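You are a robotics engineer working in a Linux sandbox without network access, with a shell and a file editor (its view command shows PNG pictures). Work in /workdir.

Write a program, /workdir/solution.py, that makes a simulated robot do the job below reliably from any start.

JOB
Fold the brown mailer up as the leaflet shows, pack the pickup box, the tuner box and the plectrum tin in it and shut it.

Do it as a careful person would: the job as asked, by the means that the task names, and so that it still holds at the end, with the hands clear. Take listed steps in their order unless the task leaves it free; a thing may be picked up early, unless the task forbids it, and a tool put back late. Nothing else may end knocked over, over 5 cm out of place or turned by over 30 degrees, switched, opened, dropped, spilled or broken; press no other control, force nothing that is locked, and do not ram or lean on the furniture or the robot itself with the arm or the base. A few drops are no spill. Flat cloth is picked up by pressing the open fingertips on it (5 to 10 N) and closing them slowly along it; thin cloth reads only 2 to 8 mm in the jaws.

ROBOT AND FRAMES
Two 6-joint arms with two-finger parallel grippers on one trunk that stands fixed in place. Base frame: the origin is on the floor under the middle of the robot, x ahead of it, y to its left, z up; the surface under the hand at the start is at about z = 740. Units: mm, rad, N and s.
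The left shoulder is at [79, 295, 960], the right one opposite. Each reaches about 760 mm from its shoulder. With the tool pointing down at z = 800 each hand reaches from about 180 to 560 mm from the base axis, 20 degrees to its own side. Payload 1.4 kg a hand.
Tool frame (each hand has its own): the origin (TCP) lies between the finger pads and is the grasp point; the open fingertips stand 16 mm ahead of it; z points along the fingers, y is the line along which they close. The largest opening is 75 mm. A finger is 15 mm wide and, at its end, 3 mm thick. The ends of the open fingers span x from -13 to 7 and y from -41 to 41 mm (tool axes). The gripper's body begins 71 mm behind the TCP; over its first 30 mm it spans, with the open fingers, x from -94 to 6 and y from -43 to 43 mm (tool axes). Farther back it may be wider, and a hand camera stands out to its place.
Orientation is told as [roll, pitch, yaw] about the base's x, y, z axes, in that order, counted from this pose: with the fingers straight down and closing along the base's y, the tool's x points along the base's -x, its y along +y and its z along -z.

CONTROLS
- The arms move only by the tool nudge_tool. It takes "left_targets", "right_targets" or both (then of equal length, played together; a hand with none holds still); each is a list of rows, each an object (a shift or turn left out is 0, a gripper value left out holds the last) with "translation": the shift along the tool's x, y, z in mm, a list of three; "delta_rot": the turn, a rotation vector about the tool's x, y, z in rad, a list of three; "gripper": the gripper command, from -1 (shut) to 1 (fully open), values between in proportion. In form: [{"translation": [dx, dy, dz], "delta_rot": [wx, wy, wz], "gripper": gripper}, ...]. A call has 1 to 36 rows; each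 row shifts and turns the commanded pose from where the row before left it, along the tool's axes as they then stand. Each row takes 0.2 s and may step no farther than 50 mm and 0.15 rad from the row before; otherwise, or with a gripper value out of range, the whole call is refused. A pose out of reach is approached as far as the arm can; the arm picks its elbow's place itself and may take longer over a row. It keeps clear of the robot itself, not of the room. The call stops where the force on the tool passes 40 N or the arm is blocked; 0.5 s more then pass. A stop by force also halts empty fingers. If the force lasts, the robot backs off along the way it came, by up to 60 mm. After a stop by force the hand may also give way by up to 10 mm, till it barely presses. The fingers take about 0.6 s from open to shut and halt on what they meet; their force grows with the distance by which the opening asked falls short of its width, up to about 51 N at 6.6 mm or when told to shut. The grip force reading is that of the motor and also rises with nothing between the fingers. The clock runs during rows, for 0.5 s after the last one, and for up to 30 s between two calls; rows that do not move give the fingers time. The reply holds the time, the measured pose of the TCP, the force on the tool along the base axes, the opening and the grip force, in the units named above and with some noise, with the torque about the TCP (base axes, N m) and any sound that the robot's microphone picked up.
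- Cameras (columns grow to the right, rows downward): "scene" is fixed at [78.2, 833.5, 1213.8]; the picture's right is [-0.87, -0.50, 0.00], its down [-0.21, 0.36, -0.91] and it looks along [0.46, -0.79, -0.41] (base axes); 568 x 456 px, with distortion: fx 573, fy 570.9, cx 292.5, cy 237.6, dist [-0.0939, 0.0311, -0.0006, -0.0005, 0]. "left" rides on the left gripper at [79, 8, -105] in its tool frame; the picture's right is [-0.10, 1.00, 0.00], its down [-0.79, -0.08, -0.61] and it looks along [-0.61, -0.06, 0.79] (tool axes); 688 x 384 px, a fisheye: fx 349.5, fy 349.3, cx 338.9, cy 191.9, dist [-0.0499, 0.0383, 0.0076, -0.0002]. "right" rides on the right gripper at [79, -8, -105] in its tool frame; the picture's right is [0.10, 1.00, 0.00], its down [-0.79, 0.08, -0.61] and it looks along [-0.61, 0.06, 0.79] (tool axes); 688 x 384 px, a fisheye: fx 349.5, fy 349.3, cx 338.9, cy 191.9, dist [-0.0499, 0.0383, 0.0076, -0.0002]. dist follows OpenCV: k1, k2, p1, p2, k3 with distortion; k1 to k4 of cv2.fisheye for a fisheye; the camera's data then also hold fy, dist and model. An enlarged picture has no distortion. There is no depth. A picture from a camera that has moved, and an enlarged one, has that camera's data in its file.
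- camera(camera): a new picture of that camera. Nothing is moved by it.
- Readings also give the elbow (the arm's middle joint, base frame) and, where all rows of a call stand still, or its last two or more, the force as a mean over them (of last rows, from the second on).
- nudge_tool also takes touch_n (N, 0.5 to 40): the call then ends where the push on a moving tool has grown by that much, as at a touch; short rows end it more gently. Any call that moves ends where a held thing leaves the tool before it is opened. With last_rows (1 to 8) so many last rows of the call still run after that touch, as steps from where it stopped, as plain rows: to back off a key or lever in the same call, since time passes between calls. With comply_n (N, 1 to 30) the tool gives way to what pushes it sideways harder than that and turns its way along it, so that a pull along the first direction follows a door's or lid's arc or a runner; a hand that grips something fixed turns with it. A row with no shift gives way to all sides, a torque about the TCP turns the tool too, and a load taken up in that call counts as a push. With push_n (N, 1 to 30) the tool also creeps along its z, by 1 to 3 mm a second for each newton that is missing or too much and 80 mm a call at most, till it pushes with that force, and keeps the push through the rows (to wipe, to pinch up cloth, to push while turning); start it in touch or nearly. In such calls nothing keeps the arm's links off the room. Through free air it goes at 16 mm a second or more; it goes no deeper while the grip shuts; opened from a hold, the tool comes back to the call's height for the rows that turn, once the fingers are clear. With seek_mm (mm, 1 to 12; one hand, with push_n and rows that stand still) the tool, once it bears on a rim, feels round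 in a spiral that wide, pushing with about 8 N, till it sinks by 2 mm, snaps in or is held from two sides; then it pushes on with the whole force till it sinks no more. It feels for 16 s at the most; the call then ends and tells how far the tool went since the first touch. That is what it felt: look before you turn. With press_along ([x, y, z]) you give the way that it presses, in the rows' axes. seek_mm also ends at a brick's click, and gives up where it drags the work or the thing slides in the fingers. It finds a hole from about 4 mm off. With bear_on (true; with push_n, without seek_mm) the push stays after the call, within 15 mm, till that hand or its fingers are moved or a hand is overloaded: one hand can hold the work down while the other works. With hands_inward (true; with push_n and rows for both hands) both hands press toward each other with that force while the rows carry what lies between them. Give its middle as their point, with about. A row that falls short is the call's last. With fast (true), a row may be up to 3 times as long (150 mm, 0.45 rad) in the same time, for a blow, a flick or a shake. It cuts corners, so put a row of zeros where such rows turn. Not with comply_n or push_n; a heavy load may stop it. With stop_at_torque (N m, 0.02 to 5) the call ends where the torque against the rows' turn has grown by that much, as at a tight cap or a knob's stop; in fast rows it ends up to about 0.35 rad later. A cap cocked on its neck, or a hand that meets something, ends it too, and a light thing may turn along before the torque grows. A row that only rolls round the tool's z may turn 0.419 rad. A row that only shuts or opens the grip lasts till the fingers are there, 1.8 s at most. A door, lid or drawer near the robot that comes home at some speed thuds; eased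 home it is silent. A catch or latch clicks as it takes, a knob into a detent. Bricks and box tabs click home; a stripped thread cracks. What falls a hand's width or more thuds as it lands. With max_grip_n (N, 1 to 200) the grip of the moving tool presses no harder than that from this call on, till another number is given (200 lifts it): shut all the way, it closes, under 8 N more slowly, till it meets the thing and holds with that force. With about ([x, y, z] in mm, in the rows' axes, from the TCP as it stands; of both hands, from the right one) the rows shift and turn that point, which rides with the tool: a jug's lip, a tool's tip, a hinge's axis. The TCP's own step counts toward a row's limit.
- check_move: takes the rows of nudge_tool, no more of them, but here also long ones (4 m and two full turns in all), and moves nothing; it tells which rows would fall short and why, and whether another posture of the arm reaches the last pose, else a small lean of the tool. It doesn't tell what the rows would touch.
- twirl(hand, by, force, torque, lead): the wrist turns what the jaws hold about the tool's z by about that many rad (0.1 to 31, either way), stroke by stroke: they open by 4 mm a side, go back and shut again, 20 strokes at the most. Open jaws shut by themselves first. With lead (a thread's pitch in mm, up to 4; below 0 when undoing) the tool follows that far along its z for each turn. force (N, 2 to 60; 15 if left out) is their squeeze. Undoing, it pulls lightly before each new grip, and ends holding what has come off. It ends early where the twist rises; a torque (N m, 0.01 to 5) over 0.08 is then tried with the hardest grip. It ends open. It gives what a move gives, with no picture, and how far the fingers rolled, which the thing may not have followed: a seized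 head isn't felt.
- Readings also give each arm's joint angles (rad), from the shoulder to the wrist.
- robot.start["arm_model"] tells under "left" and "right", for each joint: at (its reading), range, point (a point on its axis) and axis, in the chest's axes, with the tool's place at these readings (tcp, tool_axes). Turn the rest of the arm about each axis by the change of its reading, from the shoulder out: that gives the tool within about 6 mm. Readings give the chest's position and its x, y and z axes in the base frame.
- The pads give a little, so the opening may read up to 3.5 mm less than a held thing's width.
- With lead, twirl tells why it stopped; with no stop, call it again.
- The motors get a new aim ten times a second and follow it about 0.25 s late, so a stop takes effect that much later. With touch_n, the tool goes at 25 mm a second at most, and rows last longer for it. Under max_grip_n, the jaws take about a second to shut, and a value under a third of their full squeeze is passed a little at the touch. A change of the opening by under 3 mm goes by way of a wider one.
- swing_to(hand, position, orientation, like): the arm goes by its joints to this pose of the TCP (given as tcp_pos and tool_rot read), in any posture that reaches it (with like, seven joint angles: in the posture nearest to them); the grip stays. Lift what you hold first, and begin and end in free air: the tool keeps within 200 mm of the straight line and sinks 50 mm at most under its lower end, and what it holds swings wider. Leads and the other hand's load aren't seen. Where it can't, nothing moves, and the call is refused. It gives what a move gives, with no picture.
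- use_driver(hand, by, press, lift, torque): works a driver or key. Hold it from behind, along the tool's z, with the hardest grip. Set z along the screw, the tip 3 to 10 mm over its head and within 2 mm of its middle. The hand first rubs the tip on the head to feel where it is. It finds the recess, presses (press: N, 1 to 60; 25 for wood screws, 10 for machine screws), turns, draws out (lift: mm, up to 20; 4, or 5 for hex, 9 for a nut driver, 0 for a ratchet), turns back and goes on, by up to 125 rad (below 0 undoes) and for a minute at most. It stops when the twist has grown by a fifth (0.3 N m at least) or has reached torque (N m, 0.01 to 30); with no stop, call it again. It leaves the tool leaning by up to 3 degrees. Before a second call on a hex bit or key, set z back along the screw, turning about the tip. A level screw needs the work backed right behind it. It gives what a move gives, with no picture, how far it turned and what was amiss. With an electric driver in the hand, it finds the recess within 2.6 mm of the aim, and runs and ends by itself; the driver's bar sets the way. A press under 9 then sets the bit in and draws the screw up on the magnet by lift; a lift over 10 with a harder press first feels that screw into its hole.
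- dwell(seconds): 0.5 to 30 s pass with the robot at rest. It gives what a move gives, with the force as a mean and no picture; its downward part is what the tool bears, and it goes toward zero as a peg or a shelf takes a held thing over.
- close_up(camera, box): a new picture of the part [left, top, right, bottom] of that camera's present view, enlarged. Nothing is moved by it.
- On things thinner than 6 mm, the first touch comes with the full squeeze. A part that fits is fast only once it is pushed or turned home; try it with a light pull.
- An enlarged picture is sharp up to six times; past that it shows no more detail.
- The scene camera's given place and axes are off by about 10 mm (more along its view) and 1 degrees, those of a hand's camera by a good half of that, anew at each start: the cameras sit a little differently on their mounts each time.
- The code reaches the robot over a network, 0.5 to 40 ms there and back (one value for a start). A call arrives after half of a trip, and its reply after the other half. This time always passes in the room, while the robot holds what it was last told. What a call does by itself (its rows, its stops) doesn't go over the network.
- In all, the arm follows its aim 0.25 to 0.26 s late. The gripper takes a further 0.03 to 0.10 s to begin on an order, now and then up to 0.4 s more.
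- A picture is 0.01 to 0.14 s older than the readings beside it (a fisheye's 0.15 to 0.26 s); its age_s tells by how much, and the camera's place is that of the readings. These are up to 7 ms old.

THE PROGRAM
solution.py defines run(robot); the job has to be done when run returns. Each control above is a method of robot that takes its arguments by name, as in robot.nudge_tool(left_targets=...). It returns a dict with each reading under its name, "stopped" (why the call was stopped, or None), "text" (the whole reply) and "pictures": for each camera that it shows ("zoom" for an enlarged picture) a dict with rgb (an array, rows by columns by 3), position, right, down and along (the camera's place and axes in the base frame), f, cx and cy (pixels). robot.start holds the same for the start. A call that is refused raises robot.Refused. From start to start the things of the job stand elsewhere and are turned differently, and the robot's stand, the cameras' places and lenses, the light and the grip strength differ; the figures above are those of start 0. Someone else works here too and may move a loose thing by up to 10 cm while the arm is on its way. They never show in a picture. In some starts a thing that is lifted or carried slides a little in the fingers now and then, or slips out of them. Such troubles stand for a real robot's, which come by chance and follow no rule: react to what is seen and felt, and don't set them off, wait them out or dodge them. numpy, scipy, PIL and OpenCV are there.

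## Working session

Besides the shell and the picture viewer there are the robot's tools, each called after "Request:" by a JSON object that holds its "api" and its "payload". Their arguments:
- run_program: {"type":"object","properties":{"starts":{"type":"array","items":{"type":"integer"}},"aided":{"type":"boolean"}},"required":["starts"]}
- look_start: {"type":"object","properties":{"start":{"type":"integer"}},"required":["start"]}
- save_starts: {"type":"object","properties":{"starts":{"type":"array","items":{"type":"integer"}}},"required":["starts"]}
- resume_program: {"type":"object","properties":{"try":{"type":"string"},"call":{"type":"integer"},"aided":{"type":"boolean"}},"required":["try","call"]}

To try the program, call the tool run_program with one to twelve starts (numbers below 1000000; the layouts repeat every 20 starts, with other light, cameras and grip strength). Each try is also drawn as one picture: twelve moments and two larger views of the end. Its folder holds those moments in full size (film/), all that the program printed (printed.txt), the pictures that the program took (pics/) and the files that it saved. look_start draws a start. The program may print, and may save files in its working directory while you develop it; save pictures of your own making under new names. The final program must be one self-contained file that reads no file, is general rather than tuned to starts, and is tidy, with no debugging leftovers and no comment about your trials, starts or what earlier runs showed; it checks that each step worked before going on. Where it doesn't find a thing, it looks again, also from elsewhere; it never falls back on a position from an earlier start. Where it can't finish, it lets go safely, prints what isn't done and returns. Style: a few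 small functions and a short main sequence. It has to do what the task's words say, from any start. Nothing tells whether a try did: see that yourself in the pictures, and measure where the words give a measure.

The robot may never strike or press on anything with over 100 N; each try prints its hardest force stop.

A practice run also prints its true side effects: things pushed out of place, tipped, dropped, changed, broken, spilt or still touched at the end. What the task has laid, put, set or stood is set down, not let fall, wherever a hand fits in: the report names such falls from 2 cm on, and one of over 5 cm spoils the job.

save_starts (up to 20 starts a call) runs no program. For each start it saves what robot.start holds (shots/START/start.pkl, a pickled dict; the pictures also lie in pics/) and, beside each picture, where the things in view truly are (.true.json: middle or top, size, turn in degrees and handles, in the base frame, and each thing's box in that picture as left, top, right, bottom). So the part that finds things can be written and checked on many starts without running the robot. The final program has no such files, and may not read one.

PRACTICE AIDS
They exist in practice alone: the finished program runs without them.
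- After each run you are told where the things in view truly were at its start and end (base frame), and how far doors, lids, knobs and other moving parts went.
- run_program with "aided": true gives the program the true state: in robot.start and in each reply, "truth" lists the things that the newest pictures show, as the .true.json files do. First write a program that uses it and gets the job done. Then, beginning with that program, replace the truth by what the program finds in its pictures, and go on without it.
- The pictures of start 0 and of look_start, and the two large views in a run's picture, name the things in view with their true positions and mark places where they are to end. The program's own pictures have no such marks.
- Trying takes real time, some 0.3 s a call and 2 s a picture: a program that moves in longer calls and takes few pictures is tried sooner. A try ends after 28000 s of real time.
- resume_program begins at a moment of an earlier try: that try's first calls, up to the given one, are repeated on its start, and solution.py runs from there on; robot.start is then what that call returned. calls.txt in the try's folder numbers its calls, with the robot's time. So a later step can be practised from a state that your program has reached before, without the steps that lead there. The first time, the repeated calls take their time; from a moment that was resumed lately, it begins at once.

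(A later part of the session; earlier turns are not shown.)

```bash
cd /workdir; cat src/c_model* src/c_views* src/e_fold*
```

```text
# ---------------------------------------------------------------- the mailer

def mirrored(half):
    return half + [(u, -v) for u, v in half[::-1]]


def mailer_panels():
    """Each panel of the flat blank: what it hangs on, a point of its crease, the way it runs from there, and its outline."""
    ear = [(54.5, 84.5), (54.5, 128), (58.5, 132), (101, 132), (115.5, 109), (117, 84.5)]
    panels = {'floor': (None, None, None, mirrored([(-51.5, 88), (51.5, 88)])),
              'front': ('floor', (-51.5, 0), (-1, 0), mirrored([(-119, 85), (-51.5, 85)])),
              'back': ('floor', (51.5, 0), (1, 0), mirrored([(51.5, 85), (119.3, 85)])),
              'lid': ('back', (119.3, 0), (1, 0), mirrored([(119.3, 77.1), (218.9, 77.1)])),
              'flap': ('lid', (218.9, 0), (1, 0), mirrored([(218.9, 72.3), (263, 72.3), (275, 66), (280.5, 55)]))}
    halves = {'front ear': ('front', 84.5, [(-u, v) for u, v in ear]), 'back ear': ('back', 84.5, ear),
              'outer': ('floor', 88, [(-52.5, 88), (-52.5, 156), (52.5, 156), (52.5, 88)]),
              'top': ('{} outer', 156, [(-50, 156), (-50, 163), (50, 163), (50, 156)]),
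              'inner': ('{} top', 163, [(-48.3, 163), (-45.5, 229), (45.5, 229), (48.3, 163)]),
              'wing': ('lid', 77.1, [(122, 77.1), (127.5, 97), (140.5, 115), (163, 135.5), (191, 135.5), (211, 77.1)])}
    for side, name in NAME.items():
        for part, (parent, v, outline) in halves.items():
            panels[f'{name} {part}'] = parent.format(name), (0, side * v), (0, side), [(u, side * v) for u, v in outline]
    return panels


PANELS = mailer_panels()


def folded(angles):
    """The move that takes each panel from the flat blank to its place, in the box's axes."""
    moves = {'floor': np.eye(4)}
    for name, (parent, point, way, _) in PANELS.items():
        if parent:
            moves[name] = moves[parent] @ hinge(vec(*point, 1.5), (way[1], -way[0], 0), angles.get(name, 0))
    return moves
# ---------------------------------------------------------------- pictures

class View:
    """A picture with its camera's pose and its colour maps."""

    def __init__(self, picture, arm=None):
        self.picture, self.arm = picture, arm
        axes = np.stack([picture[k] for k in ('right', 'down', 'along')], 1)
        self.pose = self.given = frame(Rotation.from_matrix(axes).as_matrix(), picture['position'])
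        if arm:
            self.joints, self.hand, self.opening = arm.joints, arm.pose, arm.width
            self.pose = arm.true_camera(self.joints, self.given)
        log = np.log(cv2.GaussianBlur(picture['rgb'].astype('f4') + 4, (0, 0), .8))
        self.warmth = (log[..., 0] + log[..., 1]) / 2 - log[..., 2]
        self.redness = log[..., 0] - log[..., 1]
        self.light = log.mean(2)

    def pixels(self, points, pose=None):
        p = self.picture
        x, y, z = np.moveaxis(apply(inverse(self.pose if pose is None else pose), points), -1, 0)
        k = p.get('dist')
        if p.get('model') == 'fisheye':
            r = np.hypot(x, y) + 1e-9
            t = np.minimum(np.arctan2(r, z), 1.4)
            scale = t * np.polyval([k[3], k[2], k[1], k[0], 1], t * t) / r
            x, y = x * scale, y * scale
        else:
            x, y = np.clip([x, y] / np.maximum(z, 1e-3), -2, 2)
            if p.get('model') == 'radial':
                r = x * x + y * y
                scale = np.polyval([k[4], k[1], k[0], 1], r)
                x, y = (x * scale + 2 * k[2] * x * y + k[3] * (r + 2 * x * x),
                        y * scale + 2 * k[3] * x * y + k[2] * (r + 2 * y * y))
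        return np.stack([p['cx'] + p['f'] * x, p['cy'] + p.get('fy', p['f']) * y], -1)

    def rays(self, pixels):
        """The directions in which a hand's camera sees pixels."""
        p = self.picture
        K = vec((p['f'], 0, p['cx']), (0, p['fy'], p['cy']), (0, 0, 1))
        flat = cv2.fisheye.undistortPoints(pixels.astype(float)[:, None], K, vec(*p['dist']))[:, 0]
        rays = np.c_[flat, np.ones(len(flat))] @ self.pose[:3, :3].T
        return rays / np.linalg.norm(rays, axis=1)[:, None]

    def clear(self):
        """Where the camera's own hand does not hide the view."""
        mask = np.ones(self.light.shape, 'u1')
        for part in hand_shape(self.opening + 3)[:3]:
            cv2.fillConvexPoly(mask, cv2.convexHull(self.pixels(apply(self.hand, part)).astype('i4')), 0)
        return cv2.erode(mask, np.ones((19, 19)))

    def tints(self):
        """Warmth and redness, counted from those of the card."""
        return self.warmth - self.arm.card[0], self.redness - self.arm.card[1]

    def sample(self, image, points, pose=None):
        """An image's values where the points show; NaN outside it."""
        px = self.pixels(points, pose).astype('f4')
        values = cv2.remap(image, px.reshape(len(px), -1, 2), None, cv2.INTER_LINEAR, borderValue=np.nan)
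        return values.reshape(px.shape[:-1])

    def browns(self):
        """Warmth and light where card or wood shows, NaN elsewhere."""
        ground = grid(np.arange(230, 520, 4), np.arange(-200, 240, 4), TABLE)
        warmth, redness = self.sample(self.warmth, ground), self.sample(self.redness, ground)
        brown = warmth > np.nanpercentile(warmth, 85) - .35
        mask = (abs(self.warmth - np.median(warmth[brown]) - .04) < .22) & (abs(self.redness - np.median(redness[brown])) < .12)
        mask = cv2.erode(mask.astype('u1'), np.ones((5, 5))) > 0
        return [np.where(mask, image, np.nan).astype('f4') for image in (self.warmth, self.light)]


def grid(xs, ys, z):
    return np.stack(np.meshgrid(xs, ys, z, indexing='ij'), -1)[:, :, 0].astype(float)


# ---------------------------------------------------------------- folding

CARD = 3.0
DOWN, FREE = vec(0, 0, -1), np.zeros(3)


def leaning(side, inward=0, ahead=0, camera=(-1, 0, 0)):
    """Tool axes (box axes) for a hand on one side, its fingers slanting inward and toward the lid."""
    return pointing(vec(np.tan(np.radians(ahead)), -side * np.tan(np.radians(inward)), -1), vec(*camera) * (1, side, 1))


def lowest_tip(R, opening):
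    """The corner of the fingertips that is nearest to the table."""
    corners = vec(*[(x, y * (opening / 2 + 2), 16) for x in (-7, 3) for y in (-1, 1)])
    heights = corners @ R[2]
    return corners[heights < heights.min() + .5].mean(0)


def lowest_pad(R, opening):
    """The lowest point of the edge that ends the lower finger's pad."""
    corners = vec(*[(x, y * opening / 2, 16) for x in (-7, 3) for y in (-1, 1)])
    heights = corners @ R[2]
    return corners[heights < heights.min() + .5].mean(0)


class Crease:
    """A hinge in the box's axes: its middle, the way that its panel runs when unfolded, and the way that it rises."""

    def __init__(self, middle, flat, rising=(0, 0, 1)):
        self.middle, self.flat, self.rising = vec(*middle), vec(*flat), vec(*rising)

    def along(self, angle):
        return self.flat * cos(angle) + self.rising * sin(angle)

    def at(self, angle, reach, v=0, behind=CARD / 2):
        """A point on the panel's outer face, shifted by v to the left."""
        return self.middle + reach * self.along(angle) - behind * self.along(angle + 90) + (0, v, 0)

    def force(self, angle, onward):
        return onward * self.along(angle + 90)

    def turned(self, box, angle):
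        """The move of the room that turns the panel by an angle."""
        return box @ hinge(self.middle, np.cross(self.flat, self.rising), angle) @ inverse(box)


FRONT, BACK = Crease((-51.5, 0, 1.5), (-1, 0, 0)), Crease((51.5, 0, 1.5), (1, 0, 0))


class Hand:
    """A hand that works on the box with one point of its fingers, in the box's axes."""

    def __init__(self, rig, side, box, R, point=TIP):
        self.rig, self.side, self.box, self.R, self.point = rig, side, box, R, vec(*point)

    def at(self, place, force=FREE, R=None):
        return self.box @ tool(vec(*place), self.R if R is None else R, self.point), self.box[:3, :3] @ force

    def go(self, *path, **options):
        return self.rig.go(self.side, *path, **options)

    @property
    def place(self):
        return apply(inverse(self.box) @ self.rig[self.side].pose, self.point)


def hold_down(rig, side, box, place, inward=25, ahead=0, opening=0, force=21, brace=FREE, entry=None):
    """Press the fingertips on the card, so that the other hand can work on it; gives the way out again.

    With an entry the hand comes down at that u, leaning away from the lid, whose top edge its wrist would meet.
    """
    R = leaning(side, inward, ahead, (0, 1, 0))
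    tilted, over = (R, place) if entry is None else (leaning(side, inward, 16, (0, 1, 0)), (entry, place[1]))
    hand = Hand(rig, side, box, R, lowest_tip(R, opening))
    way = [(*hand.at((*over, 105), R=tilted), 0), (*hand.at((*over, 16), R=tilted), 0), (*hand.at((*place, 13)), opening)]
    hand.go(*way)
    hand.go(hand.at((*place, CARD - 1)), force * DOWN, force * DOWN + brace, step=10, tag='hold')
    return side, way[::-1]


def let_up(rig, hold):
    side, way = hold
    rig.go(side, FREE, step=12)
    rig.go(side, way[0], step=12)
    rig.go(side, *way[1:])


def carry(rig, side, moves, **options):
    """Take the hand through moves of the room, each counted from where the hand is now."""
    start = rig[side].goal
    return rig.go(side, *[move @ start for move in moves], **options)


def stand_by(rig, side, box):
    """Bring a working hand out to the side of the box."""
    rig.go(side, box @ tool(vec(-45, side * 195, 130), leaning(side, 25, 10)), free=True)


def set_crease(rig):
    """A crease that is kept bent for a while springs back less."""
    rig.take(rig.robot.dwell(seconds=25))


def pinch_panel(rig, side, box, u, root, length, top):
    """Take hold of a flat panel's outer edge: one fingertip pushes against the edge and rises, lets go and slides under."""
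    inward, edge = vec(0, -side, 0), vec(u, side * (root + length), 0)
    crease = Crease((u, side * root, CARD / 2), -inward)
    for lean, margin in ((45, 6), (50, 9), (42, 9), (48, 12)):
        R, start = leaning(side, lean), edge - margin * inward
        hand = Hand(rig, side, box, R, lowest_pad(R, 24))
        hand.go((*hand.at(start + (0, 0, 50)), 24), hand.at(start + (0, 0, 10)))
        hand.go(hand.at(start), 5 * DOWN, step=8)
        hand.go(2 * DOWN, hand.at(edge, 2 * DOWN + 3 * inward), hand.at(edge, 3 * DOWN + 8 * inward), step=1.5, tag='in')
        hand.go(*[hand.at(crease.at(angle, length, behind=0), np.interp(angle, (30, 60), (8, 4)) * inward)
                  for angle in np.linspace(0, top, 5)], step=6, tag='pried')
        hand.go(FREE, hand.at(crease.at(top, length + 15, side * top * .6)), hand.at(start + (0, 0, 6)), step=15, tag='let')
        hand.go(hand.at(edge + 20 * inward + (0, 0, 6)), hand.at(crease.at(45, length - 20)), step=8)
        hand.point = TIP
        hand.go((*hand.at(crease.at(45, length - 20, behind=0), R=leaning(side, 45)), 0), step=3, rest=2, tag='pinch')
        if rig[side].width > 1:
            return
    raise Failed('a flat panel could not be lifted')


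def pinch_wing(rig, side, box):
    holder = hold_down(rig, -side, frame(p=apply(box, (150, -side * 50, 0))), (0, 0), ahead=10, opening=20, force=22)
    pinch_panel(rig, side, box, 177, 77.1, 58.4, 35)
    let_up(rig, holder)


def start_walls(rig, side, box):
    """With a wing in the hand, bend the front and the back wall so far that a finger fits under each."""
    holder = hold_down(rig, -side, box, (-72, -side * 40), opening=20, force=18)
    carry(rig, side, [FRONT.turned(box, -angle) for angle in (10, 20, 30, 40, 28, 16)], step=20, tag='front')
    let_up(rig, holder)
    carry(rig, side, [FRONT.turned(box, angle) for angle in (8, 16)], step=20)
    holder = hold_down(rig, -side, box, (-25, -side * 30), opening=20)
    carry(rig, side, [BACK.turned(box, angle) for angle in (15, 30, 45, 58, 70)], step=20, tag='back')
    set_crease(rig)
    carry(rig, side, [BACK.turned(box, angle) for angle in (-14, -28)], step=20, tag='eased')
    let_up(rig, holder)


def fold_back(rig, side, box, angles):
    """Push the back wall far over with the fingers' straight edge, so that it springs back to upright."""
    def at(angle, reach, v, force=0):
        return hand.at(BACK.at(angle, reach, side * v), BACK.force(angle, force))

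    holder = hold_down(rig, -side, box, (-31, 0), inward=20, ahead=min(44, 44 - (381 - box[0, 3]) / 3), force=18)
    hand, start = Hand(rig, side, box, leaning(side, 45), (4, 0, 16)), min(angles['back'] - 7, 55)
    hand.go((*at(start + 8, 110, 185), 0), at(start, 105, 160), at(start + 1, 105, 110), step=25, tag='under')
    stages = ((40, 105, 90, .5), (54, 100, 72, 1), (66, 88, 66, 1.3), (80, 68, 66, 2), (95, 56, 66, 2.5), (110, 55, 66, 3),
              (125, 55, 66, 3.5), (152, 55, 66, 8))
    hand.go(*[at(*stage) for stage in stages if stage[0] > start + 3], step=12, rest=3, tag='back')
    set_crease(rig)
    hand.go(*[at(angle, 55, 66) for angle in (136, 113, 90, 68)], hand.at(BACK.at(66, 55, side * 190) + (0, 0, 50)), step=20, tag='off')
    let_up(rig, holder)


def fold_front(rig, side, box):
    """Hook a finger under the front wall's edge and push the wall far over."""
    holder = hold_down(rig, -side, box, (29, -side * 8), inward=40, force=22, brace=vec(-3, 0, 0), entry=0)
    R = leaning(side, 30, 20, (0, 1, 0))
    hand = Hand(rig, side, box, R)

    def at(angle, reach, opening, v, force=FREE):
        hand.point = lowest_pad(R, opening)
        return *hand.at(FRONT.at(angle, reach, side * v), force), opening

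    hand.go((*hand.at((-100, side * 110, 110)), 60), at(30, 85, 60, 24), at(4, 76, 60, 24))
    hand.go(at(4, 63, 60, 24, vec(4, 0, 0)), at(12, 61, 60, 24, vec(5, 0, 1)), at(25, 58, 55, 24, vec(5, 0, 1)),
            at(45, 55, 45, 30, vec(4, 0, 1)), step=8, tag='a45')
    hand.go(*[at(angle, 53, 24, v, FRONT.force(angle, force)) for angle, v, force in ((70, 48, 2.5), (95, 64, 2.5), (120, 70, 3), (143, 70, 6))],
            step=12, rest=3, tag='front')
    set_crease(rig)
    hand.go(at(135, 55, 24, 70), at(110, 58, 30, 70), at(90, 60, 30, 70), at(78, 62, 30, 70), at(78, 110, 30, 70), step=20, tag='off')
    let_up(rig, holder)


def hold_open(rig, side, box):
    """Hold the floor down with open fingers, which also keep the front and back walls from leaning in."""
    return hold_down(rig, side, box, (0, side * 34), inward=30, opening=56, entry=4)


def hold_wall(rig, side, box, angles):
    """Grip the front wall, stand it upright and press the box down by it; gives the way out again."""
    hand, u = Hand(rig, side, box, leaning(side, 42, 0, (0, 1, 0))), FRONT.at(angles['front'], 50)[0] + 3
    hand.go((*hand.at((u, side * 80, 115)), 56), hand.at((u, side * 40, 44)), step=30)
    hand.go((*hand.at((-56, side * 40, 44)), 24), (*hand.at((-51.5, side * 40, 44)), 0), step=6, rest=2, tag='grip')
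    if rig[side].width < 1:
        raise Failed('the front wall is not in the fingers')
    hand.go(22 * DOWN, step=10, tag='hold')
    return side, [(*hand.at((-54, side * 40, 44)), 36), hand.at((-56, side * 80, 115))]


def ear_hand(rig, side, box, wall):
    return Hand(rig, side, box, leaning(side, 33, 12, (-.25, -1, 0)) if wall is FRONT else leaning(side, 35, 0, (-.1, -1, 0)))


def fold_ear(rig, side, box, wall, lean=66):
    """Push an ear round till it points into the box. The wall gives way to the push, first inward, then outward."""
    def ear(tilt):
        return Crease(wall.at(tilt, 32, side * 85, 0), (0, side, 0), wall.along(tilt + 90))

    hand, flat = ear_hand(rig, side, box, wall), ear(min(lean, 66))
    hand.go((*hand.at(flat.at(0, 85, behind=22) + (0, 0, 50)), 0), hand.at(flat.at(0, 60, behind=22) + (0, 0, 15)),
            hand.at(flat.at(0, 33, behind=20) + (0, 0, 8)), step=30)
    stages = ((10, 84, 1), (40, 86, 1.5), (70, 85, 1.7), (100, 78, 2), (125, 70, 2.5), (142, 64, 3.5))
    hand.go(*[hand.at(ear(tilt).at(angle, 33, behind=4), ear(tilt).force(angle, force)) for angle, tilt, force in stages], step=10, rest=2, tag='ear')
    set_crease(rig)
    hand.go(*[hand.at(ear(tilt).at(angle, 34, behind=4)) for angle, tilt in ((130, 66), (100, 70), (75, 70), (60, 70))],
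            hand.at(ear(70).at(55, 34, side * 60, 4) + (0, 0, 30)), step=20, tag='off')


def fold_side(rig, side, box, angles):
    """Raise a side against the ears, roll its inner wall over them and squeeze it home."""
    outer = Crease((-26, side * 88, 1.5), (0, side, 0))
    if sum(angles[f'{NAME[side]} {part}'] for part in ('outer', 'top', 'inner')) < 30:
        pinch_panel(rig, side, box, -26, 135, 94, 60)
        carry(rig, side, [outer.turned(box, angle) for angle in (15, 30, 45)], step=20, tag='carried')
        rig.go(side, 30, backed(rig[side].goal, 45), step=15, tag='released')
    hand = Hand(rig, side, box, leaning(side, 45), (0, 0, 16))
    hand.go((*hand.at(outer.at(45, 185)), 0), hand.at(outer.at(15, 160)), hand.at(outer.at(15, 100)), step=25, tag='under')
    hand.go(*[hand.at(outer.at(angle, 60, behind=4), outer.force(angle, 1.5), leaning(side, 45, ahead)) for angle, ahead in ((40, 10), (60, 20))], step=12, tag='s60')
    hand.go(*[hand.at(outer.at(angle, 60, behind=4), outer.force(angle, force), leaning(side, 40, 28)) for angle, force in ((75, 2), (90, 3))], step=12, tag='s90')
    inner = Crease((0, side * 85, 71), (0, 0, 1), (0, -side, 0))

    def at(angle, reach, opening, force, inward=0, onward=1):
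        hand.R = leaning(side, inward, 33 + 13 * onward)
        hand.point = vec(-2, -side * opening / 2, 16)
        return *hand.at(inner.at(angle, reach, behind=5) + (30 * onward - 3, 0, 0), inner.force(angle, force)), opening

    hand.go(*[at(*stage) for stage in ((0, 48, 0, 1.5, 35, 0), (30, 48, 30, 1.5, 24, .5), (60, 48, 70, 2, 18), (90, 48, 74, 2, 18))], step=10, tag='half')
    hand.go(*[at(*stage) for stage in ((110, 48, 66, 2, 16), (130, 48, 50, 2, 7), (150, 44, 32, 1), (168, 38, 18, 0))], step=10, tag='rolled')
    lock_side(rig, side, box)


def lock_side(rig, side, box):
    """Keep the double wall shut with the fingertips and press its top down with the palm till the tab clicks."""
    hand, clicks = Hand(rig, side, box, leaning(side, 0, 46)), rig.clicks
    hand.go((*hand.at((28, side * 84.5, 24)), 12), 9.3, step=6, tag='low'); ang(rig, side, 'low')
    rig[side].contact = PALM
    hand.go(12 * DOWN, step=4, tag='body'); ang(rig, side, 'body')
    for force in (25, 30):
        hand.go((), rest=12, push_n=force, press_along=(-rig[side].pose[2, :3]).tolist(), tag='push'); ang(rig, side, 'body')
        if rig.clicks > clicks:
            break
    hand.go((FREE, 13), step=10); ang(rig, side, 'open')
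    rig[side].contact = TIP
    hand.go((*hand.at((25, side * 84.5, 60)), 30), hand.at((15, side * 84.5, 125)), step=15, free=True, tag='off'); ang(rig, side, 'off')


def flatten_wing(rig, side, box, angles):
    """Squeeze a wing flat with the lid, and stand the back wall upright by it."""
    def at(angle, out, behind):
        R = turn((0, 1, 0), angle - 90).T @ leaning(side, 45, 0, (0, -1, 0))
        return hand.at(BACK.at(angle, 112 + out, side * (70 + out), behind), R=R)

    hand, start = Hand(rig, side, box, None), np.clip(angles['back'] + 5, 65, 85)
    hand.go((*at(start, 75, -12), 75), at(start, 0, -12), step=30, tag='around')
    hand.go((*at(88, 0, 0), 20), (*at(92, 0, 0), 0), step=8, rest=2, tag='flat')
    rig.take(rig.robot.dwell(seconds=15))
    hand.go((*at(86, 0, 0), 40), at(86, 75, 0), step=20, tag='off')
```

```bash
cd /workdir; cat src/g_lid* src/y_main*
```

```text
# ---------------------------------------------------------------- the lid

LEAN = 84
LID = Crease(BACK.at(LEAN, 67.8, behind=0), (1, 0, 0))


def flap_crease(lid):
    return Crease(LID.at(lid, 99.6, behind=0), LID.along(lid), LID.along(lid + 90))


def wing_crease(side):
    return Crease(LID.at(LEAN, 50, side * 77.1, 0), (0, side, 0), LID.along(LEAN + 90))


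SLANT = 65


def lid_hand(rig, side, box):
    """A hand that comes at the lid's edge from the side, one finger in front of the lid and one behind."""
    return Hand(rig, side, box, turn((0, 1, 0), 90 - LEAN) @ leaning(side, SLANT, 0, (0, 1, 0)))


def grip_edge(hand, place):
    """Slip the open fingers over an edge and shut them."""
    pose = hand.at(place)[0]
    hand.go((backed(pose, 105), 60), pose, step=30, free=True)
    hand.go(20, 0, rest=2, tag='gripped')
    if hand.rig[hand.side].width < 1:
        raise Failed('the card is not in the fingers')


def hold_lid(rig, side, box):
    grip_edge(lid_hand(rig, side, box), LID.at(LEAN, 46, side * 68, 0))


def hold_rim(rig, side, box):
    """Press the box down by a side wall's top edge, which lies between the fingertips; gives the way out again."""
    hand = Hand(rig, side, box, leaning(side, 60))
    hand.point = vec(-2, np.sign(hand.R[2, 1]) * 6, 16)
    way = [(*hand.at((0, side * 135, 110)), 12), hand.at((0, side * 95, 77))]
    hand.go(*way, step=30, free=True)
    hand.go(hand.at((0, side * 81, 75)), hand.at((0, side * 81, 69)), box[:3, :3] @ (0, -3 * side, -22), step=6, tag='hold')
    hand.go((), push_n=20, bear_on=True, press_along=(-rig[side].pose[2, :3]).tolist(), tag='bear')
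    return side, way[::-1]


def crease_flap(rig, side, box):
    """Grip the flap and break in the lid's crease and its own."""
    flap, hand = flap_crease(LEAN), lid_hand(rig, side, box)
    grip_edge(hand, flap.at(0, 24, side * 46, 0))
    held = rig[side].goal
    for lid, angle, force in ((84, 25, -2), (84, 55, -2), (78, 90, -3), (100, 60, 1), (115, 45, 2), (126, 40, 3), (118, 42, 0), (109, 44, 0)):
        hand.go((LID.turned(box, lid - LEAN) @ flap.turned(box, angle) @ held, box[:3, :3] @ LID.force(lid, force)), step=15, tag=f'c{lid}')
    hand.go(44, backed(rig[side].goal, 75), step=25, tag='let go')


def fingertip(hand, opening, front=True):
    """The end of the pad of the finger that is nearer to the robot, or of the other one."""
    return vec(0, np.sign(hand.R[0, 1]) * (-1 if front else 1) * opening / 2, 16)


def wing_grip(rig, side, box, angle, opening, force=0, behind=3, reach=38):
    """The waypoint with the front fingertip on a wing's outer face."""
    wing, hand = wing_crease(side), lid_hand(rig, side, box)
    hand.point = fingertip(hand, opening)
    return *hand.at(wing.at(angle, reach, 0, behind), wing.force(angle, force)), opening


def fold_wing(rig, side, box, angles):
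    """Break in a wing's crease, push the wing round with one finger, then squeeze it toward the lid with both."""
    if angles[NAME[side] + ' wing'] < 25:
        grip_edge(lid_hand(rig, side, box), wing_crease(side).at(0, 20, behind=0))
        carry(rig, side, [wing_crease(side).turned(box, angle) for angle in (15, 30, 45, 60, 45, 32)], step=15, tag='bent')
        rig.go(side, 44, backed(rig[side].goal, 65), step=25, tag='let go')
    rig.go(side, wing_grip(rig, side, box, 0, 40, behind=15, reach=90), wing_grip(rig, side, box, 0, 40, behind=12), step=30, free=True, tag='behind')
    rig.go(side, *[wing_grip(rig, side, box, angle, opening, 1.2 * (angle < 130), 6 if angle < 60 else 2)
                   for angle, opening in ((40, 45), (70, 55), (100, 52), (120, 42), (140, 31), (160, 17))], step=10, tag='round')
    rig.go(side, (*wing_grip(rig, side, box, 175, 7)[:2], 0), step=5, rest=2, tag='squeezed')
    note('   N', rig.reply[NAME[side] + '_grasp_force'])


def leave_wings(rig, box):
    rig.move({side: [wing_grip(rig, side, box, angle, opening) for angle, opening in ((140, 33), (110, 50), (80, 55))]
              + [wing_grip(rig, side, box, 80, 55, behind=60)] for side in NAME}, step=15, tag='off')


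def shut_lid(rig, side, box):
    """Lead the flap in with one finger and the lid down with the other, while the other hand backs the box."""
    hand = Hand(rig, side, box, None)

    def on_flap(lid, angle, reach, ahead, opening, force=0, behind=2):
        hand.R = leaning(side, 32, ahead, (0, 1, 0))
        hand.point, flap = fingertip(hand, opening), flap_crease(lid)
        return *hand.at(flap.at(angle, reach, 0, behind), flap.force(angle, force)), opening

    def on_lid(lid, reach, ahead, opening, force=0, behind=2):
        hand.R = leaning(side, 32, ahead, (0, 1, 0))
        hand.point = fingertip(hand, opening, False)
        return *hand.at(LID.at(lid, reach, 0, behind), LID.force(lid, force)), opening

    above = on_flap(106, 44, 54, 0, 74, behind=18)
    hand.go((frame(p=box[:3, 1] * side * 110) @ above[0], 74), above, step=30, free=True, tag='above')
    for lid, angle, ahead, force in ((118, 50, 0, .7), (128, 62, 4, 1), (132, 78, 8, 1.6), (134, 94, 12, 2.3), (136, 108, 14, 2.8), (140, 114, 16, 3)):
        hand.go(on_flap(lid, angle, 47, ahead, 74, force), step=8, tag=f's{lid}')
    push = box[:3, :3] @ vec(2, 0, -3)
    hand.go(on_flap(142, 114, 46, 19, 57, 3), (*on_flap(148, 114, 46, 24, 55), push), (*on_flap(155, 113, 45, 30, 54), push), step=3, tag='in')
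    shot(rig, 'in', (0, 0, 90), 110)
    hand.go(on_lid(160, 54, 15, 66, 4), step=6, tag='off flap')
    hand.go(on_lid(168, 55, 3, 74, 4), on_lid(180, 58, 0, 74, 6), step=8, tag='pressed')
    hand.go(on_lid(180, 58, 0, 74, behind=100), step=15, tag='off')


# ---------------------------------------------------------------- the job

def draw_back(rig):
    """Let go and take both hands out of the work, along their fingers."""
    for side, arm in rig.arms.items():
        arm.relax()
        for way in (arm.width + 14 * (arm.width > 1), backed(arm.goal, 35), frame(p=(0, 0, 30)) @ backed(arm.goal, 80)):
            try:
                rig.go(side, way, step=15)
            except Failed:
                continue


def attempt(rig, bench, job, step, done):
    """Take a step till a look shows that it has worked."""
    for count in range(S.get('tries', 4)):
        note('==', job, count, rig.reply['time_s']); S['job'] = job; mark(rig, bench)
        try:
            step()
        except Failed as trouble:
            note('TROUBLE', str(trouble)[:150]); shot(rig, 'trouble', (0, 0, 70), 190)
            draw_back(rig)
        bench.look(rig)
        if done(bench.angles):
            return
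    raise Failed(job)


def in_the_way(rig, bench):
    """The things that lie where the work will be, the worst first, and the map of that."""
    spare = keep_out(bench, pry_side(rig, bench.box))
    margins = {name: bench.room.at(footprint(name, T), spare).min() for name, T in bench.things.items()}
    return sorted((name for name in margins if margins[name] < 3), key=margins.get), spare


def make_room(rig, bench):
    names, spare = in_the_way(rig, bench)
    for name in names:
        put_aside(rig, bench, pick(rig, bench, name, 0), spare)


def drag(rig, bench, side, target):
    """Slide the mailer to a place by the panel that a hand holds."""
    for _ in range(3):
        bench.look(rig, -side)
        if np.less(gap(bench.box, target), (9, .06)).all():
            return
        carry(rig, side, [blend(bench.box, target, share) @ inverse(bench.box) for share in (.25, .5, .75, 1)], step=12, tag='dragged')
        bench.box = target


def restation(rig, bench):
    """Bring a mailer that has strayed back to its station, by its raised lid."""
    if np.greater(gap(bench.box, bench.station), (22, .17)).any():
        side = LEFT if bench.angles['left wing'] < bench.angles['right wing'] else RIGHT
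        hold_lid(rig, side, bench.box)
        drag(rig, bench, side, bench.station)
        rig.go(side, 44, backed(rig[side].goal, 105), step=25)
        bench.look(rig)


def raise_back(rig, bench):
    side = pry_side(rig, bench.box)
    if bench.angles['back'] < 18:
        pinch_wing(rig, side, bench.box)
        drag(rig, bench, side, flat_station(bench))
        start_walls(rig, side, bench.box)
        drag(rig, bench, side, bench.station)
        rig.go(side, 56, backed(rig[side].goal, 55), step=15)
        bench.look(rig)
    fold_back(rig, side, bench.box, bench.angles)


def raise_front(rig, bench):
    restation(rig, bench)
    fold_front(rig, RIGHT, bench.box)


def turn_ears(rig, bench, side):
    restation(rig, bench)
    holder = hold_open(rig, -side, bench.box)
    bench.look(rig, side)
    for name, wall in (('front', FRONT), ('back', BACK)):
        if bench.angles[f'{NAME[side]} {name} ear'] < 72:
            fold_ear(rig, side, bench.box, wall, bench.angles[name])
    stand_by(rig, side, bench.box)
    let_up(rig, holder)


def raise_side(rig, bench, side):
    restation(rig, bench)
    holder = hold_wall(rig, -side, bench.box, bench.angles)
    bench.look(rig, side)
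    if bench.angles[NAME[side] + ' outer'] < 30:
        flatten_wing(rig, side, bench.box, bench.angles)
        bench.look(rig, side)
    fold_side(rig, side, bench.box, bench.angles)
    stand_by(rig, side, bench.box)
    let_up(rig, holder)


def pack(rig, bench, name):
    restation(rig, bench)
    hold = pick(rig, bench, name, 20)
    if not hold.packs:
        put_aside(rig, bench, hold, keep_out(bench))
        hold = pick(rig, bench, name, 100)
    if hold.packs and put_in(rig, bench, hold, CARD + sum(size[2] for key, size in THINGS.items() if key not in bench.things)):
        del bench.things[name]


def fold_wings(rig, bench):
    fresh = max(bench.angles['left wing'], bench.angles['right wing']) < 25
    if fresh:
        restation(rig, bench)
        hold_lid(rig, LEFT, bench.box)
        bench.look(rig, RIGHT)
    fold_wing(rig, RIGHT, bench.box, bench.angles)
    if fresh:
        rig.go(LEFT, 40, backed(rig[LEFT].goal, 95), step=25, free=True)
    bench.look(rig, LEFT)
    fold_wing(rig, LEFT, bench.box, bench.angles)
    set_crease(rig)
    leave_wings(rig, bench.box)


def shut(rig, bench):
    holder = hold_rim(rig, LEFT, bench.box)
    bench.look(rig, RIGHT)
    if bench.angles['flap'] < 20:
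        crease_flap(rig, RIGHT, bench.box)
        bench.look(rig, RIGHT)
    shut_lid(rig, RIGHT, bench.box)
    let_up(rig, holder)
    rig.go(RIGHT, bench.box @ tool(vec(-60, -60, 225), leaning(RIGHT, 35, 10, (0, 1, 0))))


def steps(rig, bench):
    """The job's steps: what each is, how it is taken and how to tell that it has worked."""
    yield 'making room', lambda: make_room(rig, bench), lambda a: not in_the_way(rig, bench)[0]
    yield 'the back wall', lambda: raise_back(rig, bench), lambda a: a['back'] > 72
    yield 'the front wall', lambda: raise_front(rig, bench), lambda a: a['front'] > 72
    for side, name in NAME.items():
        yield f'the {name} ears', lambda: turn_ears(rig, bench, side), lambda a: min(a[name + ' front ear'], a[name + ' back ear']) >= 72
    for side, name in reversed(NAME.items()):
        yield f'the {name} side', lambda: raise_side(rig, bench, side), lambda a: a[name + ' outer'] > 80 and a[name + ' inner'] > 70
    for thing in THINGS:
        yield f'packing the {thing}', lambda: pack(rig, bench, thing), lambda a: thing not in bench.things
    yield "the lid's wings", lambda: fold_wings(rig, bench), lambda a: min(a['left wing'], a['right wing']) > 88
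    yield 'shutting the lid', lambda: shut(rig, bench), lambda a: a['back'] + a['lid'] > 170
```

```bash
cd /workdir; cat src/h_handling* src/f_things*
```

```text
# ---------------------------------------------------------------- moving the things

WORK_X = 382


class Bench:
    """What is known of the table: the room on it, the things' frames, and the mailer's frame and angles."""

    def __init__(self, rig, box):
        self.box, self.angles, self.things = box, dict.fromkeys(PANELS, 0), {}
        views = []
        for x, y, ahead in ((300, 120, -8), (420, 120, 15), (420, 230, 15), (330, 230, 0)):
            rig.move({side: [(frame(leaning(side, 0, ahead), (x, side * y, 965)), 75)] for side in NAME}, rest=1)
            views += [rig.look(side) for side in NAME]
        for name in THINGS:
            share, T = max((sight_thing(view, name) for view in views), key=lambda sight: sight[0])
            self.things[name] = T if share > .55 else search_thing(rig, name, 0)
        self.room = Room(views, box, self.things)
        self.lane = self.room.lane()
        self.station = on_table(WORK_X, self.lane, 0)

    def look(self, rig, *sides):
        """Bring the given hands, or both, to where they see the mailer, and find its place and angles anew."""
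        sides = sides or NAME
        place = np.maximum(self.box[:3, 3] + (-85, 0, 170), (285, -np.inf, 0))
        rig.move({side: [tool(place + (0, side * 170, 0), leaning(side, 30, 4)), 75] for side in sides}, free=True, rest=1)
        self.box, self.angles = sight_mailer(rig, [rig.look(side) for side in sides], self.box, self.angles)

    def crowding(self, name, points):
        """How deep points of a hand would be in what stands around a thing."""
        height = np.clip(2 * (15 - self.room.at(points)), -100, 120)
        for other, T in self.things.items():
            if other != name:
                height = np.maximum(height, 30 - 3 * outside(T, THINGS[other], points))
        if self.angles['back'] > 45:
            height = np.maximum(height, 250 - 10 * outside(self.box @ frame(p=(10, 0, 0)), (140, 270), points))
        return np.clip(height + TABLE - points[:, 2], 0, 40).max()


def search_thing(rig, name, lane):
    """Look for a thing from one place after another."""
    for x, y, ahead in ((330, 240, 0), (420, 250, 15), (300, 240, -10), (330, 330, 0), (430, 330, 20)):
        rig.move({side: [(frame(leaning(side, 5, ahead), (x, lane + side * y, 965)), 75)] for side in NAME}, rest=1)
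        share, T = max((sight_thing(rig.look(side), name) for side in NAME), key=lambda sight: sight[0])
        if share > .55:
            return T
    raise Failed(f'the {name} is not to be seen')


def spun(T, degrees):
    return T @ frame(turn((0, 0, 1), degrees))


class Grasp:
    """A hold on a thing: across its width, or after an odd number of quarter turns its length, with the fingers slanting."""

    def __init__(self, name, side, quarters, askew, slant):
        self.name, self.side, self.quarters, self.askew, self.slant = name, side, quarters, askew, slant
        self.width = THINGS[name][1 - quarters % 2]
        self.opening = min(75, self.width + 22 + abs(askew) / 2)
        self.packs = quarters % 2 == 0 and 10 < slant < 35
        R = leaning(side, 0, slant)
        self.hold = frame(R, (*-(R @ (-5, 0, 10))[:2], 3.5 - (R @ lowest_tip(R, 0))[2]))

    def pose(self, T, askew=0):
        return spun(T, 90 * self.quarters + askew) @ self.hold

    def cost(self, bench, T, askew=0):
        pose = self.pose(T, askew)
        return (bench.crowding(self.name, apply(pose, np.vstack(hand_shape(self.opening)))) + abs(self.slant - 12) / 8 + abs(askew) / 3
                + 3 * pose[0, 0] + 2 * (self.quarters % 2) + 8 * (self.side * (T[1, 3] - bench.box[1, 3]) < 0))

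    def is_kept(self, rig):
        return abs(rig[self.side].width - self.width) < 7

    def in_reach(self, rig, T, askew=0):
        pose = self.pose(T, askew)
        return rig[self.side].reaches(backed(pose, 90), frame(p=(0, 0, 35)) @ pose, frame(p=(6, 0, 0)) @ pose)


def grasps(rig, bench, name, penalty):
    """The holds on a thing that are in reach, best first."""
    T = bench.things[name]
    holds = [Grasp(name, side, quarters, askew, slant) for side in NAME for quarters in range(4) for askew in (0, -18, 18)
             for slant in (0, 12, 22, 32, 42) if THINGS[name][1 - quarters % 2] + abs(askew) < 66]
    holds.sort(key=lambda hold: hold.cost(bench, T, hold.askew) + penalty * (not hold.packs))
    return (hold for hold in holds if hold.in_reach(rig, T, hold.askew))


def keep_out(bench, wing=None):
    """Distance of each cell from where the mailer and the hands will come low over the table."""
    work, outline = bench.station, [(u, v, 0) for u, v in mirrored(OUTLINE)]
    zones = [apply(work, corners((length, 2 * v, 0))[[0, 2, 6, 4]] + (u, 0, 0)) for u, length, v in ((-15, 100, 290), (5, 220, 190), (75, 350, 160))]
    if wing:
        zones += [apply(blend(bench.box, flat_station(bench), share), outline) for share in np.linspace(0, 1, 6)]
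        zones += [apply(bench.box, corners((90, 100, 0))[[0, 2, 6, 4]] + (195, wing * 130, 0))]
        zones += [apply(work, corners((190, 458, 0))[[0, 2, 6, 4]] - (40, 0, 0))]
    mask = np.ones(Room.CELLS.shape[:2], 'u1')
    for zone in zones:
        cv2.fillPoly(mask, [np.round((zone - Room.CELLS[0, 0])[:, 1::-1] / 5).astype('i4')], 0)
    return 5 * (distance_transform_edt(mask) - distance_transform_edt(1 - mask))


def flat_station(bench):
    """Where the blank is laid square to the robot: no nearer to the leaflet than need be."""
    return on_table(np.clip(bench.box[0, 3], 300, 345), bench.lane, 0)


def footprint(name, T):
    size = THINGS[name]
    return apply(T, grid(np.linspace(-.5, .5, 5) * size[0], np.linspace(-.5, .5, 3) * size[1], 0).reshape(-1, 3))


def free_spot(rig, bench, hold, spare):
    """A place out of the way at which a held thing can be put down, and later be taken for packing."""
    name, here = hold.name, bench.things[hold.name]

    def merit(T):
        points = footprint(name, T)
        gaps = [outside(other, THINGS[key], points).min() - 14 for key, other in bench.things.items() if key != name]
        margin = min(bench.room.at(points).min() - 20, bench.room.at(points, spare).min(), *gaps)
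        return min(margin, 20) - np.linalg.norm(T[:2, 3] - here[:2, 3]) / 50 - 3 * abs(T[1, 0])

    spots = [on_table(x, bench.lane + hold.side * v, yaw) for x in range(290, 640, 10) for v in range(150, 420, 10) for yaw in (0, 45, 90, 135)]
    spots = [spun(T, half) for T in sorted(spots, key=merit, reverse=True)[:250] for half in (0, 180)]
    spots.sort(key=lambda T: hold.cost(bench, T) / 2 - merit(T))
    for T in spots:
        if hold.in_reach(rig, T) and any(Grasp(name, hold.side, q, 0, slant).in_reach(rig, T) for q in (0, 2) for slant in (12, 25)):
            return T
    raise Failed(f'there is no room to put the {name} aside')


def pry_side(rig, box):
    """The side whose wing is better within reach."""
    def miss(side):
        pose = box @ tool(vec(180, side * 141, 50), leaning(side, 45))
        return rig[side].joints_for(pose, rig[side].at)[1] + pose[0, 3] / 10
    return min(NAME, key=miss)


def beside(bench, side, R=None):
    """A pose beside the mailer, at which a hand may turn freely."""
    return frame(leaning(side) if R is None else R, (335, bench.lane + side * 260, TABLE + 135))


def still_there(rig, bench, side, name):
    """Look at a thing from nearby and note its place; False if that is not where it was."""
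    before = bench.things[name]
    share, T = sight_thing(rig.look(side), name)
    note('   sight', name, share * 100., flat_place(T) if share else '', truthing(name))
    if share < .55:
        T = search_thing(rig, name, bench.lane)
    T = bench.things[name] = min((T, spun(T, 180)), key=lambda T: gap(T, before)[1])
    return share >= .55 and np.less(gap(T, before), (12, .2)).all()


def pick(rig, bench, name, penalty):
    """Take a thing up; gives the hold. One that will not do for packing counts as worse by the penalty."""
    for count in range(6):
        hold = next(grasps(rig, bench, name, penalty), None)
        if hold is None:
            raise Failed(f'the {name} is out of reach')
        side, pose = hold.side, hold.pose(bench.things[name], hold.askew)
        note('pick', name, side, hold.quarters, hold.askew, hold.slant, hold.cost(bench, bench.things[name], hold.askew))
        rig.move({side: [(beside(bench, side), hold.opening), beside(bench, side, pose[:3, :3])], -side: [parked(-side)]})
        for distance in (90, 45) if count < 3 else (90,):
            rig.go(side, backed(hold.pose(bench.things[name], hold.askew), distance), free=True)
            if not still_there(rig, bench, side, name):
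                break
        else:
            T = bench.things[name]
            rig.go(side, hold.pose(T, hold.askew), step=10)
            rig.go(side, 0, rest=2, tag='grasped')
            hold.hold[::2, 3] = (inverse(spun(T, 90 * hold.quarters + hold.askew)) @ rig[side].pose)[::2, 3]
            if hold.is_kept(rig):
                carry(rig, side, [frame(p=(0, 0, 38))], step=15, tag='lifted')
                if hold.is_kept(rig):
                    return hold
        rig.go(side, hold.opening, backed(pose, 90), beside(bench, side, pose[:3, :3]))
    raise Failed(f'the {name} could not be taken up')


def lower(rig, hold, pose):
    """Lower a held thing till it bears; False if something is in the way."""
    rig.go(hold.side, pose, 3 * DOWN, step=6, tag='set')
    return rig[hold.side].pose[2, 3] < pose[2, 3] + 7


def release(rig, hold):
    rig.go(hold.side, FREE, hold.width + 9, rest=2)
    rig.go(hold.side, backed(rig[hold.side].goal, 30), step=10, tag='left')


def put_aside(rig, bench, hold, spare):
    side, lift = hold.side, frame(p=(0, 0, 38))
    for _ in range(4):
        spot = free_spot(rig, bench, hold, spare)
        pose = hold.pose(spot)
        halfway = on_table(*np.mean([flat_place(T @ inverse(hold.hold)) for T in (rig[side].goal, pose)], 0)) @ hold.hold
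        rig.go(side, lift @ halfway, lift @ pose, step=25, free=True, tag='aside')
        if not hold.is_kept(rig) or lower(rig, hold, pose):
            break
        rig.go(side, (lift @ pose, FREE), step=15)
        spare = np.minimum(spare, outside(spot, THINGS[hold.name], Room.CELLS) - 25)
    release(rig, hold)
    bench.things[hold.name] = spot
    rig.go(side, (backed(pose, 90), 75), rest=1)
    still_there(rig, bench, side, hold.name)
    rig.go(side, beside(bench, side, pose[:3, :3]), beside(bench, side))


def put_in(rig, bench, hold, level):
    """Bring a thing into the mailer from the front and set it down at a level; True if it is then seen there."""
    def at(u, v, w, ahead):
        R = turn((0, 1, 0), -ahead) @ turn((0, 0, 1), -90 * side)
        return bench.box @ tool(vec(u, side * v, w), R, vec(0, 0, THINGS[hold.name][2] / 2)) @ hold.hold

    side, here = hold.side, rig[hold.side].goal
    way = [beside(bench, side), at(-35, 190, 110, 15), at(-25, 70, 105, 20), at(0, 0, 95, 20)]
    rig.go(side, backed(here, 50), beside(bench, side, here[:3, :3]), *way, step=30, free=True, tag='over')
    if hold.is_kept(rig):
        rig.go(side, at(10, 0, max(50, level + 25), 16), step=10, free=True, tag='in')
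        lower(rig, hold, at(13, 0, level + 10, 12))
        release(rig, hold)
        rig.go(side, at(8, 0, level + 55, 16), step=15)
    rig.go(side, way[-1], (at(-20, 10, 125, 20), 75), step=25, rest=1)
    share, T = sight_thing(rig.look(side), hold.name, level)
    note('   packed', hold.name, share * 100., flat_place(inverse(bench.box) @ T) if share else '', truthing(hold.name))
    rig.go(side, *way[-2::-1])
    return share > .3 and outside(bench.box, (70, 110), T[:3, 3]) == 0


# ---------------------------------------------------------------- the things

THINGS = {'pickup box': (90, 44, 18), 'tuner box': (64, 46, 17), 'plectrum tin': (59, 39, 16)}


def coloured(view, name):
    """Where a picture surely shows a thing's colour (blue, yellow, red), and how far each pixel leans toward it."""
    w, r = view.tints()
    sure, like = {'pickup box': ((w < -.75) & (r < -.34), -w / .6),
                  'tuner box': ((w - 2 * r > .35) & (w > .3), (w - 2 * r - .02) / .6),
                  'plectrum tin': ((r > .3) & (r > 1.2 * w + .1), (r - .5 * w - .02) / .28)}[name]
    return cv2.morphologyEx(sure.astype('u1'), cv2.MORPH_CLOSE, np.ones((9, 9))), np.clip(like, 0, 1).astype('f4')


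def corners(size):
    return vec(*[(a / 2, b / 2, c) for a in (-1, 1) for b in (-1, 1) for c in (0, 1)]) * size


def sight_thing(view, name, level=0):
    """Fit a thing's outline to each patch of its colour; gives the best as (the share of the outline seen, frame)."""
    size, eye, top, best = THINGS[name], view.pose[:3, 3], TABLE + level + THINGS[name][2], (0, None)
    sure, like = coloured(view, name)

    def on_top(points):
        return eye + (points - eye) * ((top - eye[2]) / (points[:, 2:] - eye[2]))

    def outline(x):
        shape = on_top(apply(on_table(*x), corners(size)) + (0, 0, level))
        ring = cv2.convexHull(shape[:, :2].astype('f4'), clockwise=True)[:, 0]
        return spread(zip(ring, np.roll(ring, -1, 0)), 4, top)

    def search(middle):
        cells, found = np.arange(-120, 121, 2), []
        plan = cv2.GaussianBlur(np.nan_to_num(view.sample(like, grid(cells + middle[0], cells + middle[1], top))).clip(0, .6), (0, 0), .8)
        for yaw in range(0, 180, 6):
            points, normals = outline((*middle, yaw))
            inner, outer = (np.clip(np.round((points[:, :2] - middle + normals[:, :2] * d) / 2).astype(int) + 42, 0, 84) for d in (-3, 3))
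            score = sum(plan[i:i + 37, j:j + 37] - plan[k:k + 37, l:l + 37] for (i, j), (k, l) in zip(inner, outer)) / len(points)
            found.append((score.max(), *middle + 2 * vec(*np.unravel_index(score.argmax(), score.shape)) - 36, yaw))
        return max(found)[1:]

    for contour in cv2.findContours(sure, cv2.RETR_EXTERNAL, cv2.CHAIN_APPROX_SIMPLE)[0]:
        rays = view.rays(contour[:, 0])
        if cv2.contourArea(contour) < 150 or rays[:, 2].max() > -.15:
            continue
        middle, extent, _ = cv2.minAreaRect(on_top(eye + rays)[:, :2].astype('f4'))
        if not .5 < max(extent) / size[0] < 2.5:
            continue
        x = search(vec(*middle))
        for reach in (5, 4, 3):
            points, normals = outline(x)
            strips = points[:, None] + normals[:, None] * np.arange(-reach - 3, reach + 3.1, .5)[:, None]
            shifts, good = peaks(-np.lib.stride_tricks.sliding_window_view(view.sample(like, strips), 13, 1) @ STEP_FILTER, .13)
            if good.sum() < 12:
                break
            moves = np.c_[normals[:, :2], np.radians(np.cross(points - (*x[:2], 0), normals)[:, 2])][good]
            fit = least_squares(lambda step: moves @ step - (shifts / 2 - reach)[good], np.zeros(3), loss='cauchy', ftol=1e-3)
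            x = x + fit.x
        else:
            best = max(best, ((abs(fit.fun) < 2).sum() / len(points), on_table(*x) @ frame(p=(0, 0, level))), key=lambda b: b[0])
    return best


def outside(T, size, points):
    """How far points are from a thing, seen from above."""
    return np.linalg.norm(np.maximum(abs(apply(inverse(T), points)[..., :2]) - vec(*size[:2]) / 2, 0), axis=-1)


class Room:
    """The table: how much room each cell has before something that is neither wood nor card nor one of the things."""
    CELLS = grid(np.arange(100, 900, 5), np.arange(-700, 700, 5), TABLE)

    def __init__(self, views, box, things):
        votes = np.zeros(self.CELLS.shape[:2])
        for view in views:
            w, r = view.tints()
            brown = np.where((abs(w - .15) < .25) & (abs(r - .45 * w) < .1), 1, -1.5).astype('f4') * view.clear()
            for name, T in things.items():
                cv2.fillConvexPoly(brown, cv2.convexHull(view.pixels(apply(T, corners(THINGS[name]) * 1.15)).astype('i4')), .1)
            steep = (view.pose[2, 3] - TABLE) / np.linalg.norm(self.CELLS - view.pose[:3, 3], axis=2)
            votes += np.nan_to_num(view.sample(brown, self.CELLS)) * steep ** 3
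        for name, T in things.items():
            votes[outside(T, THINGS[name], self.CELLS) < 13] = 1
        labels = cv2.connectedComponents(cv2.morphologyEx((votes > 0).astype('u1'), cv2.MORPH_OPEN, np.ones((13, 13))))[1]
        free = labels == self.at(box[:3, 3], labels)
        self.room = 5 * (distance_transform_edt(free) - distance_transform_edt(~free))

    def at(self, points, values=None):
        index = np.clip(np.round((points - self.CELLS[0, 0])[..., :2] / 5).astype(int), 0, np.subtract(self.CELLS.shape[:2], 1))
        return (self.room if values is None else values)[index[..., 0], index[..., 1]]

    def lane(self):
        """The y at which to fold: near the robot's middle, with room for a hand at either end of the blank."""
        ys = np.arange(-90, 91, 5)
        ends = grid(np.arange(310, 430, 10), np.r_[-345:-239:15, 240:291:25], TABLE)
        return max(ys, key=lambda y: np.minimum([self.at(ends + (0, y - more, 0)).min() for more in (0, 30)], 5) @ (1, .4) - .2 * abs(y - 20))
```

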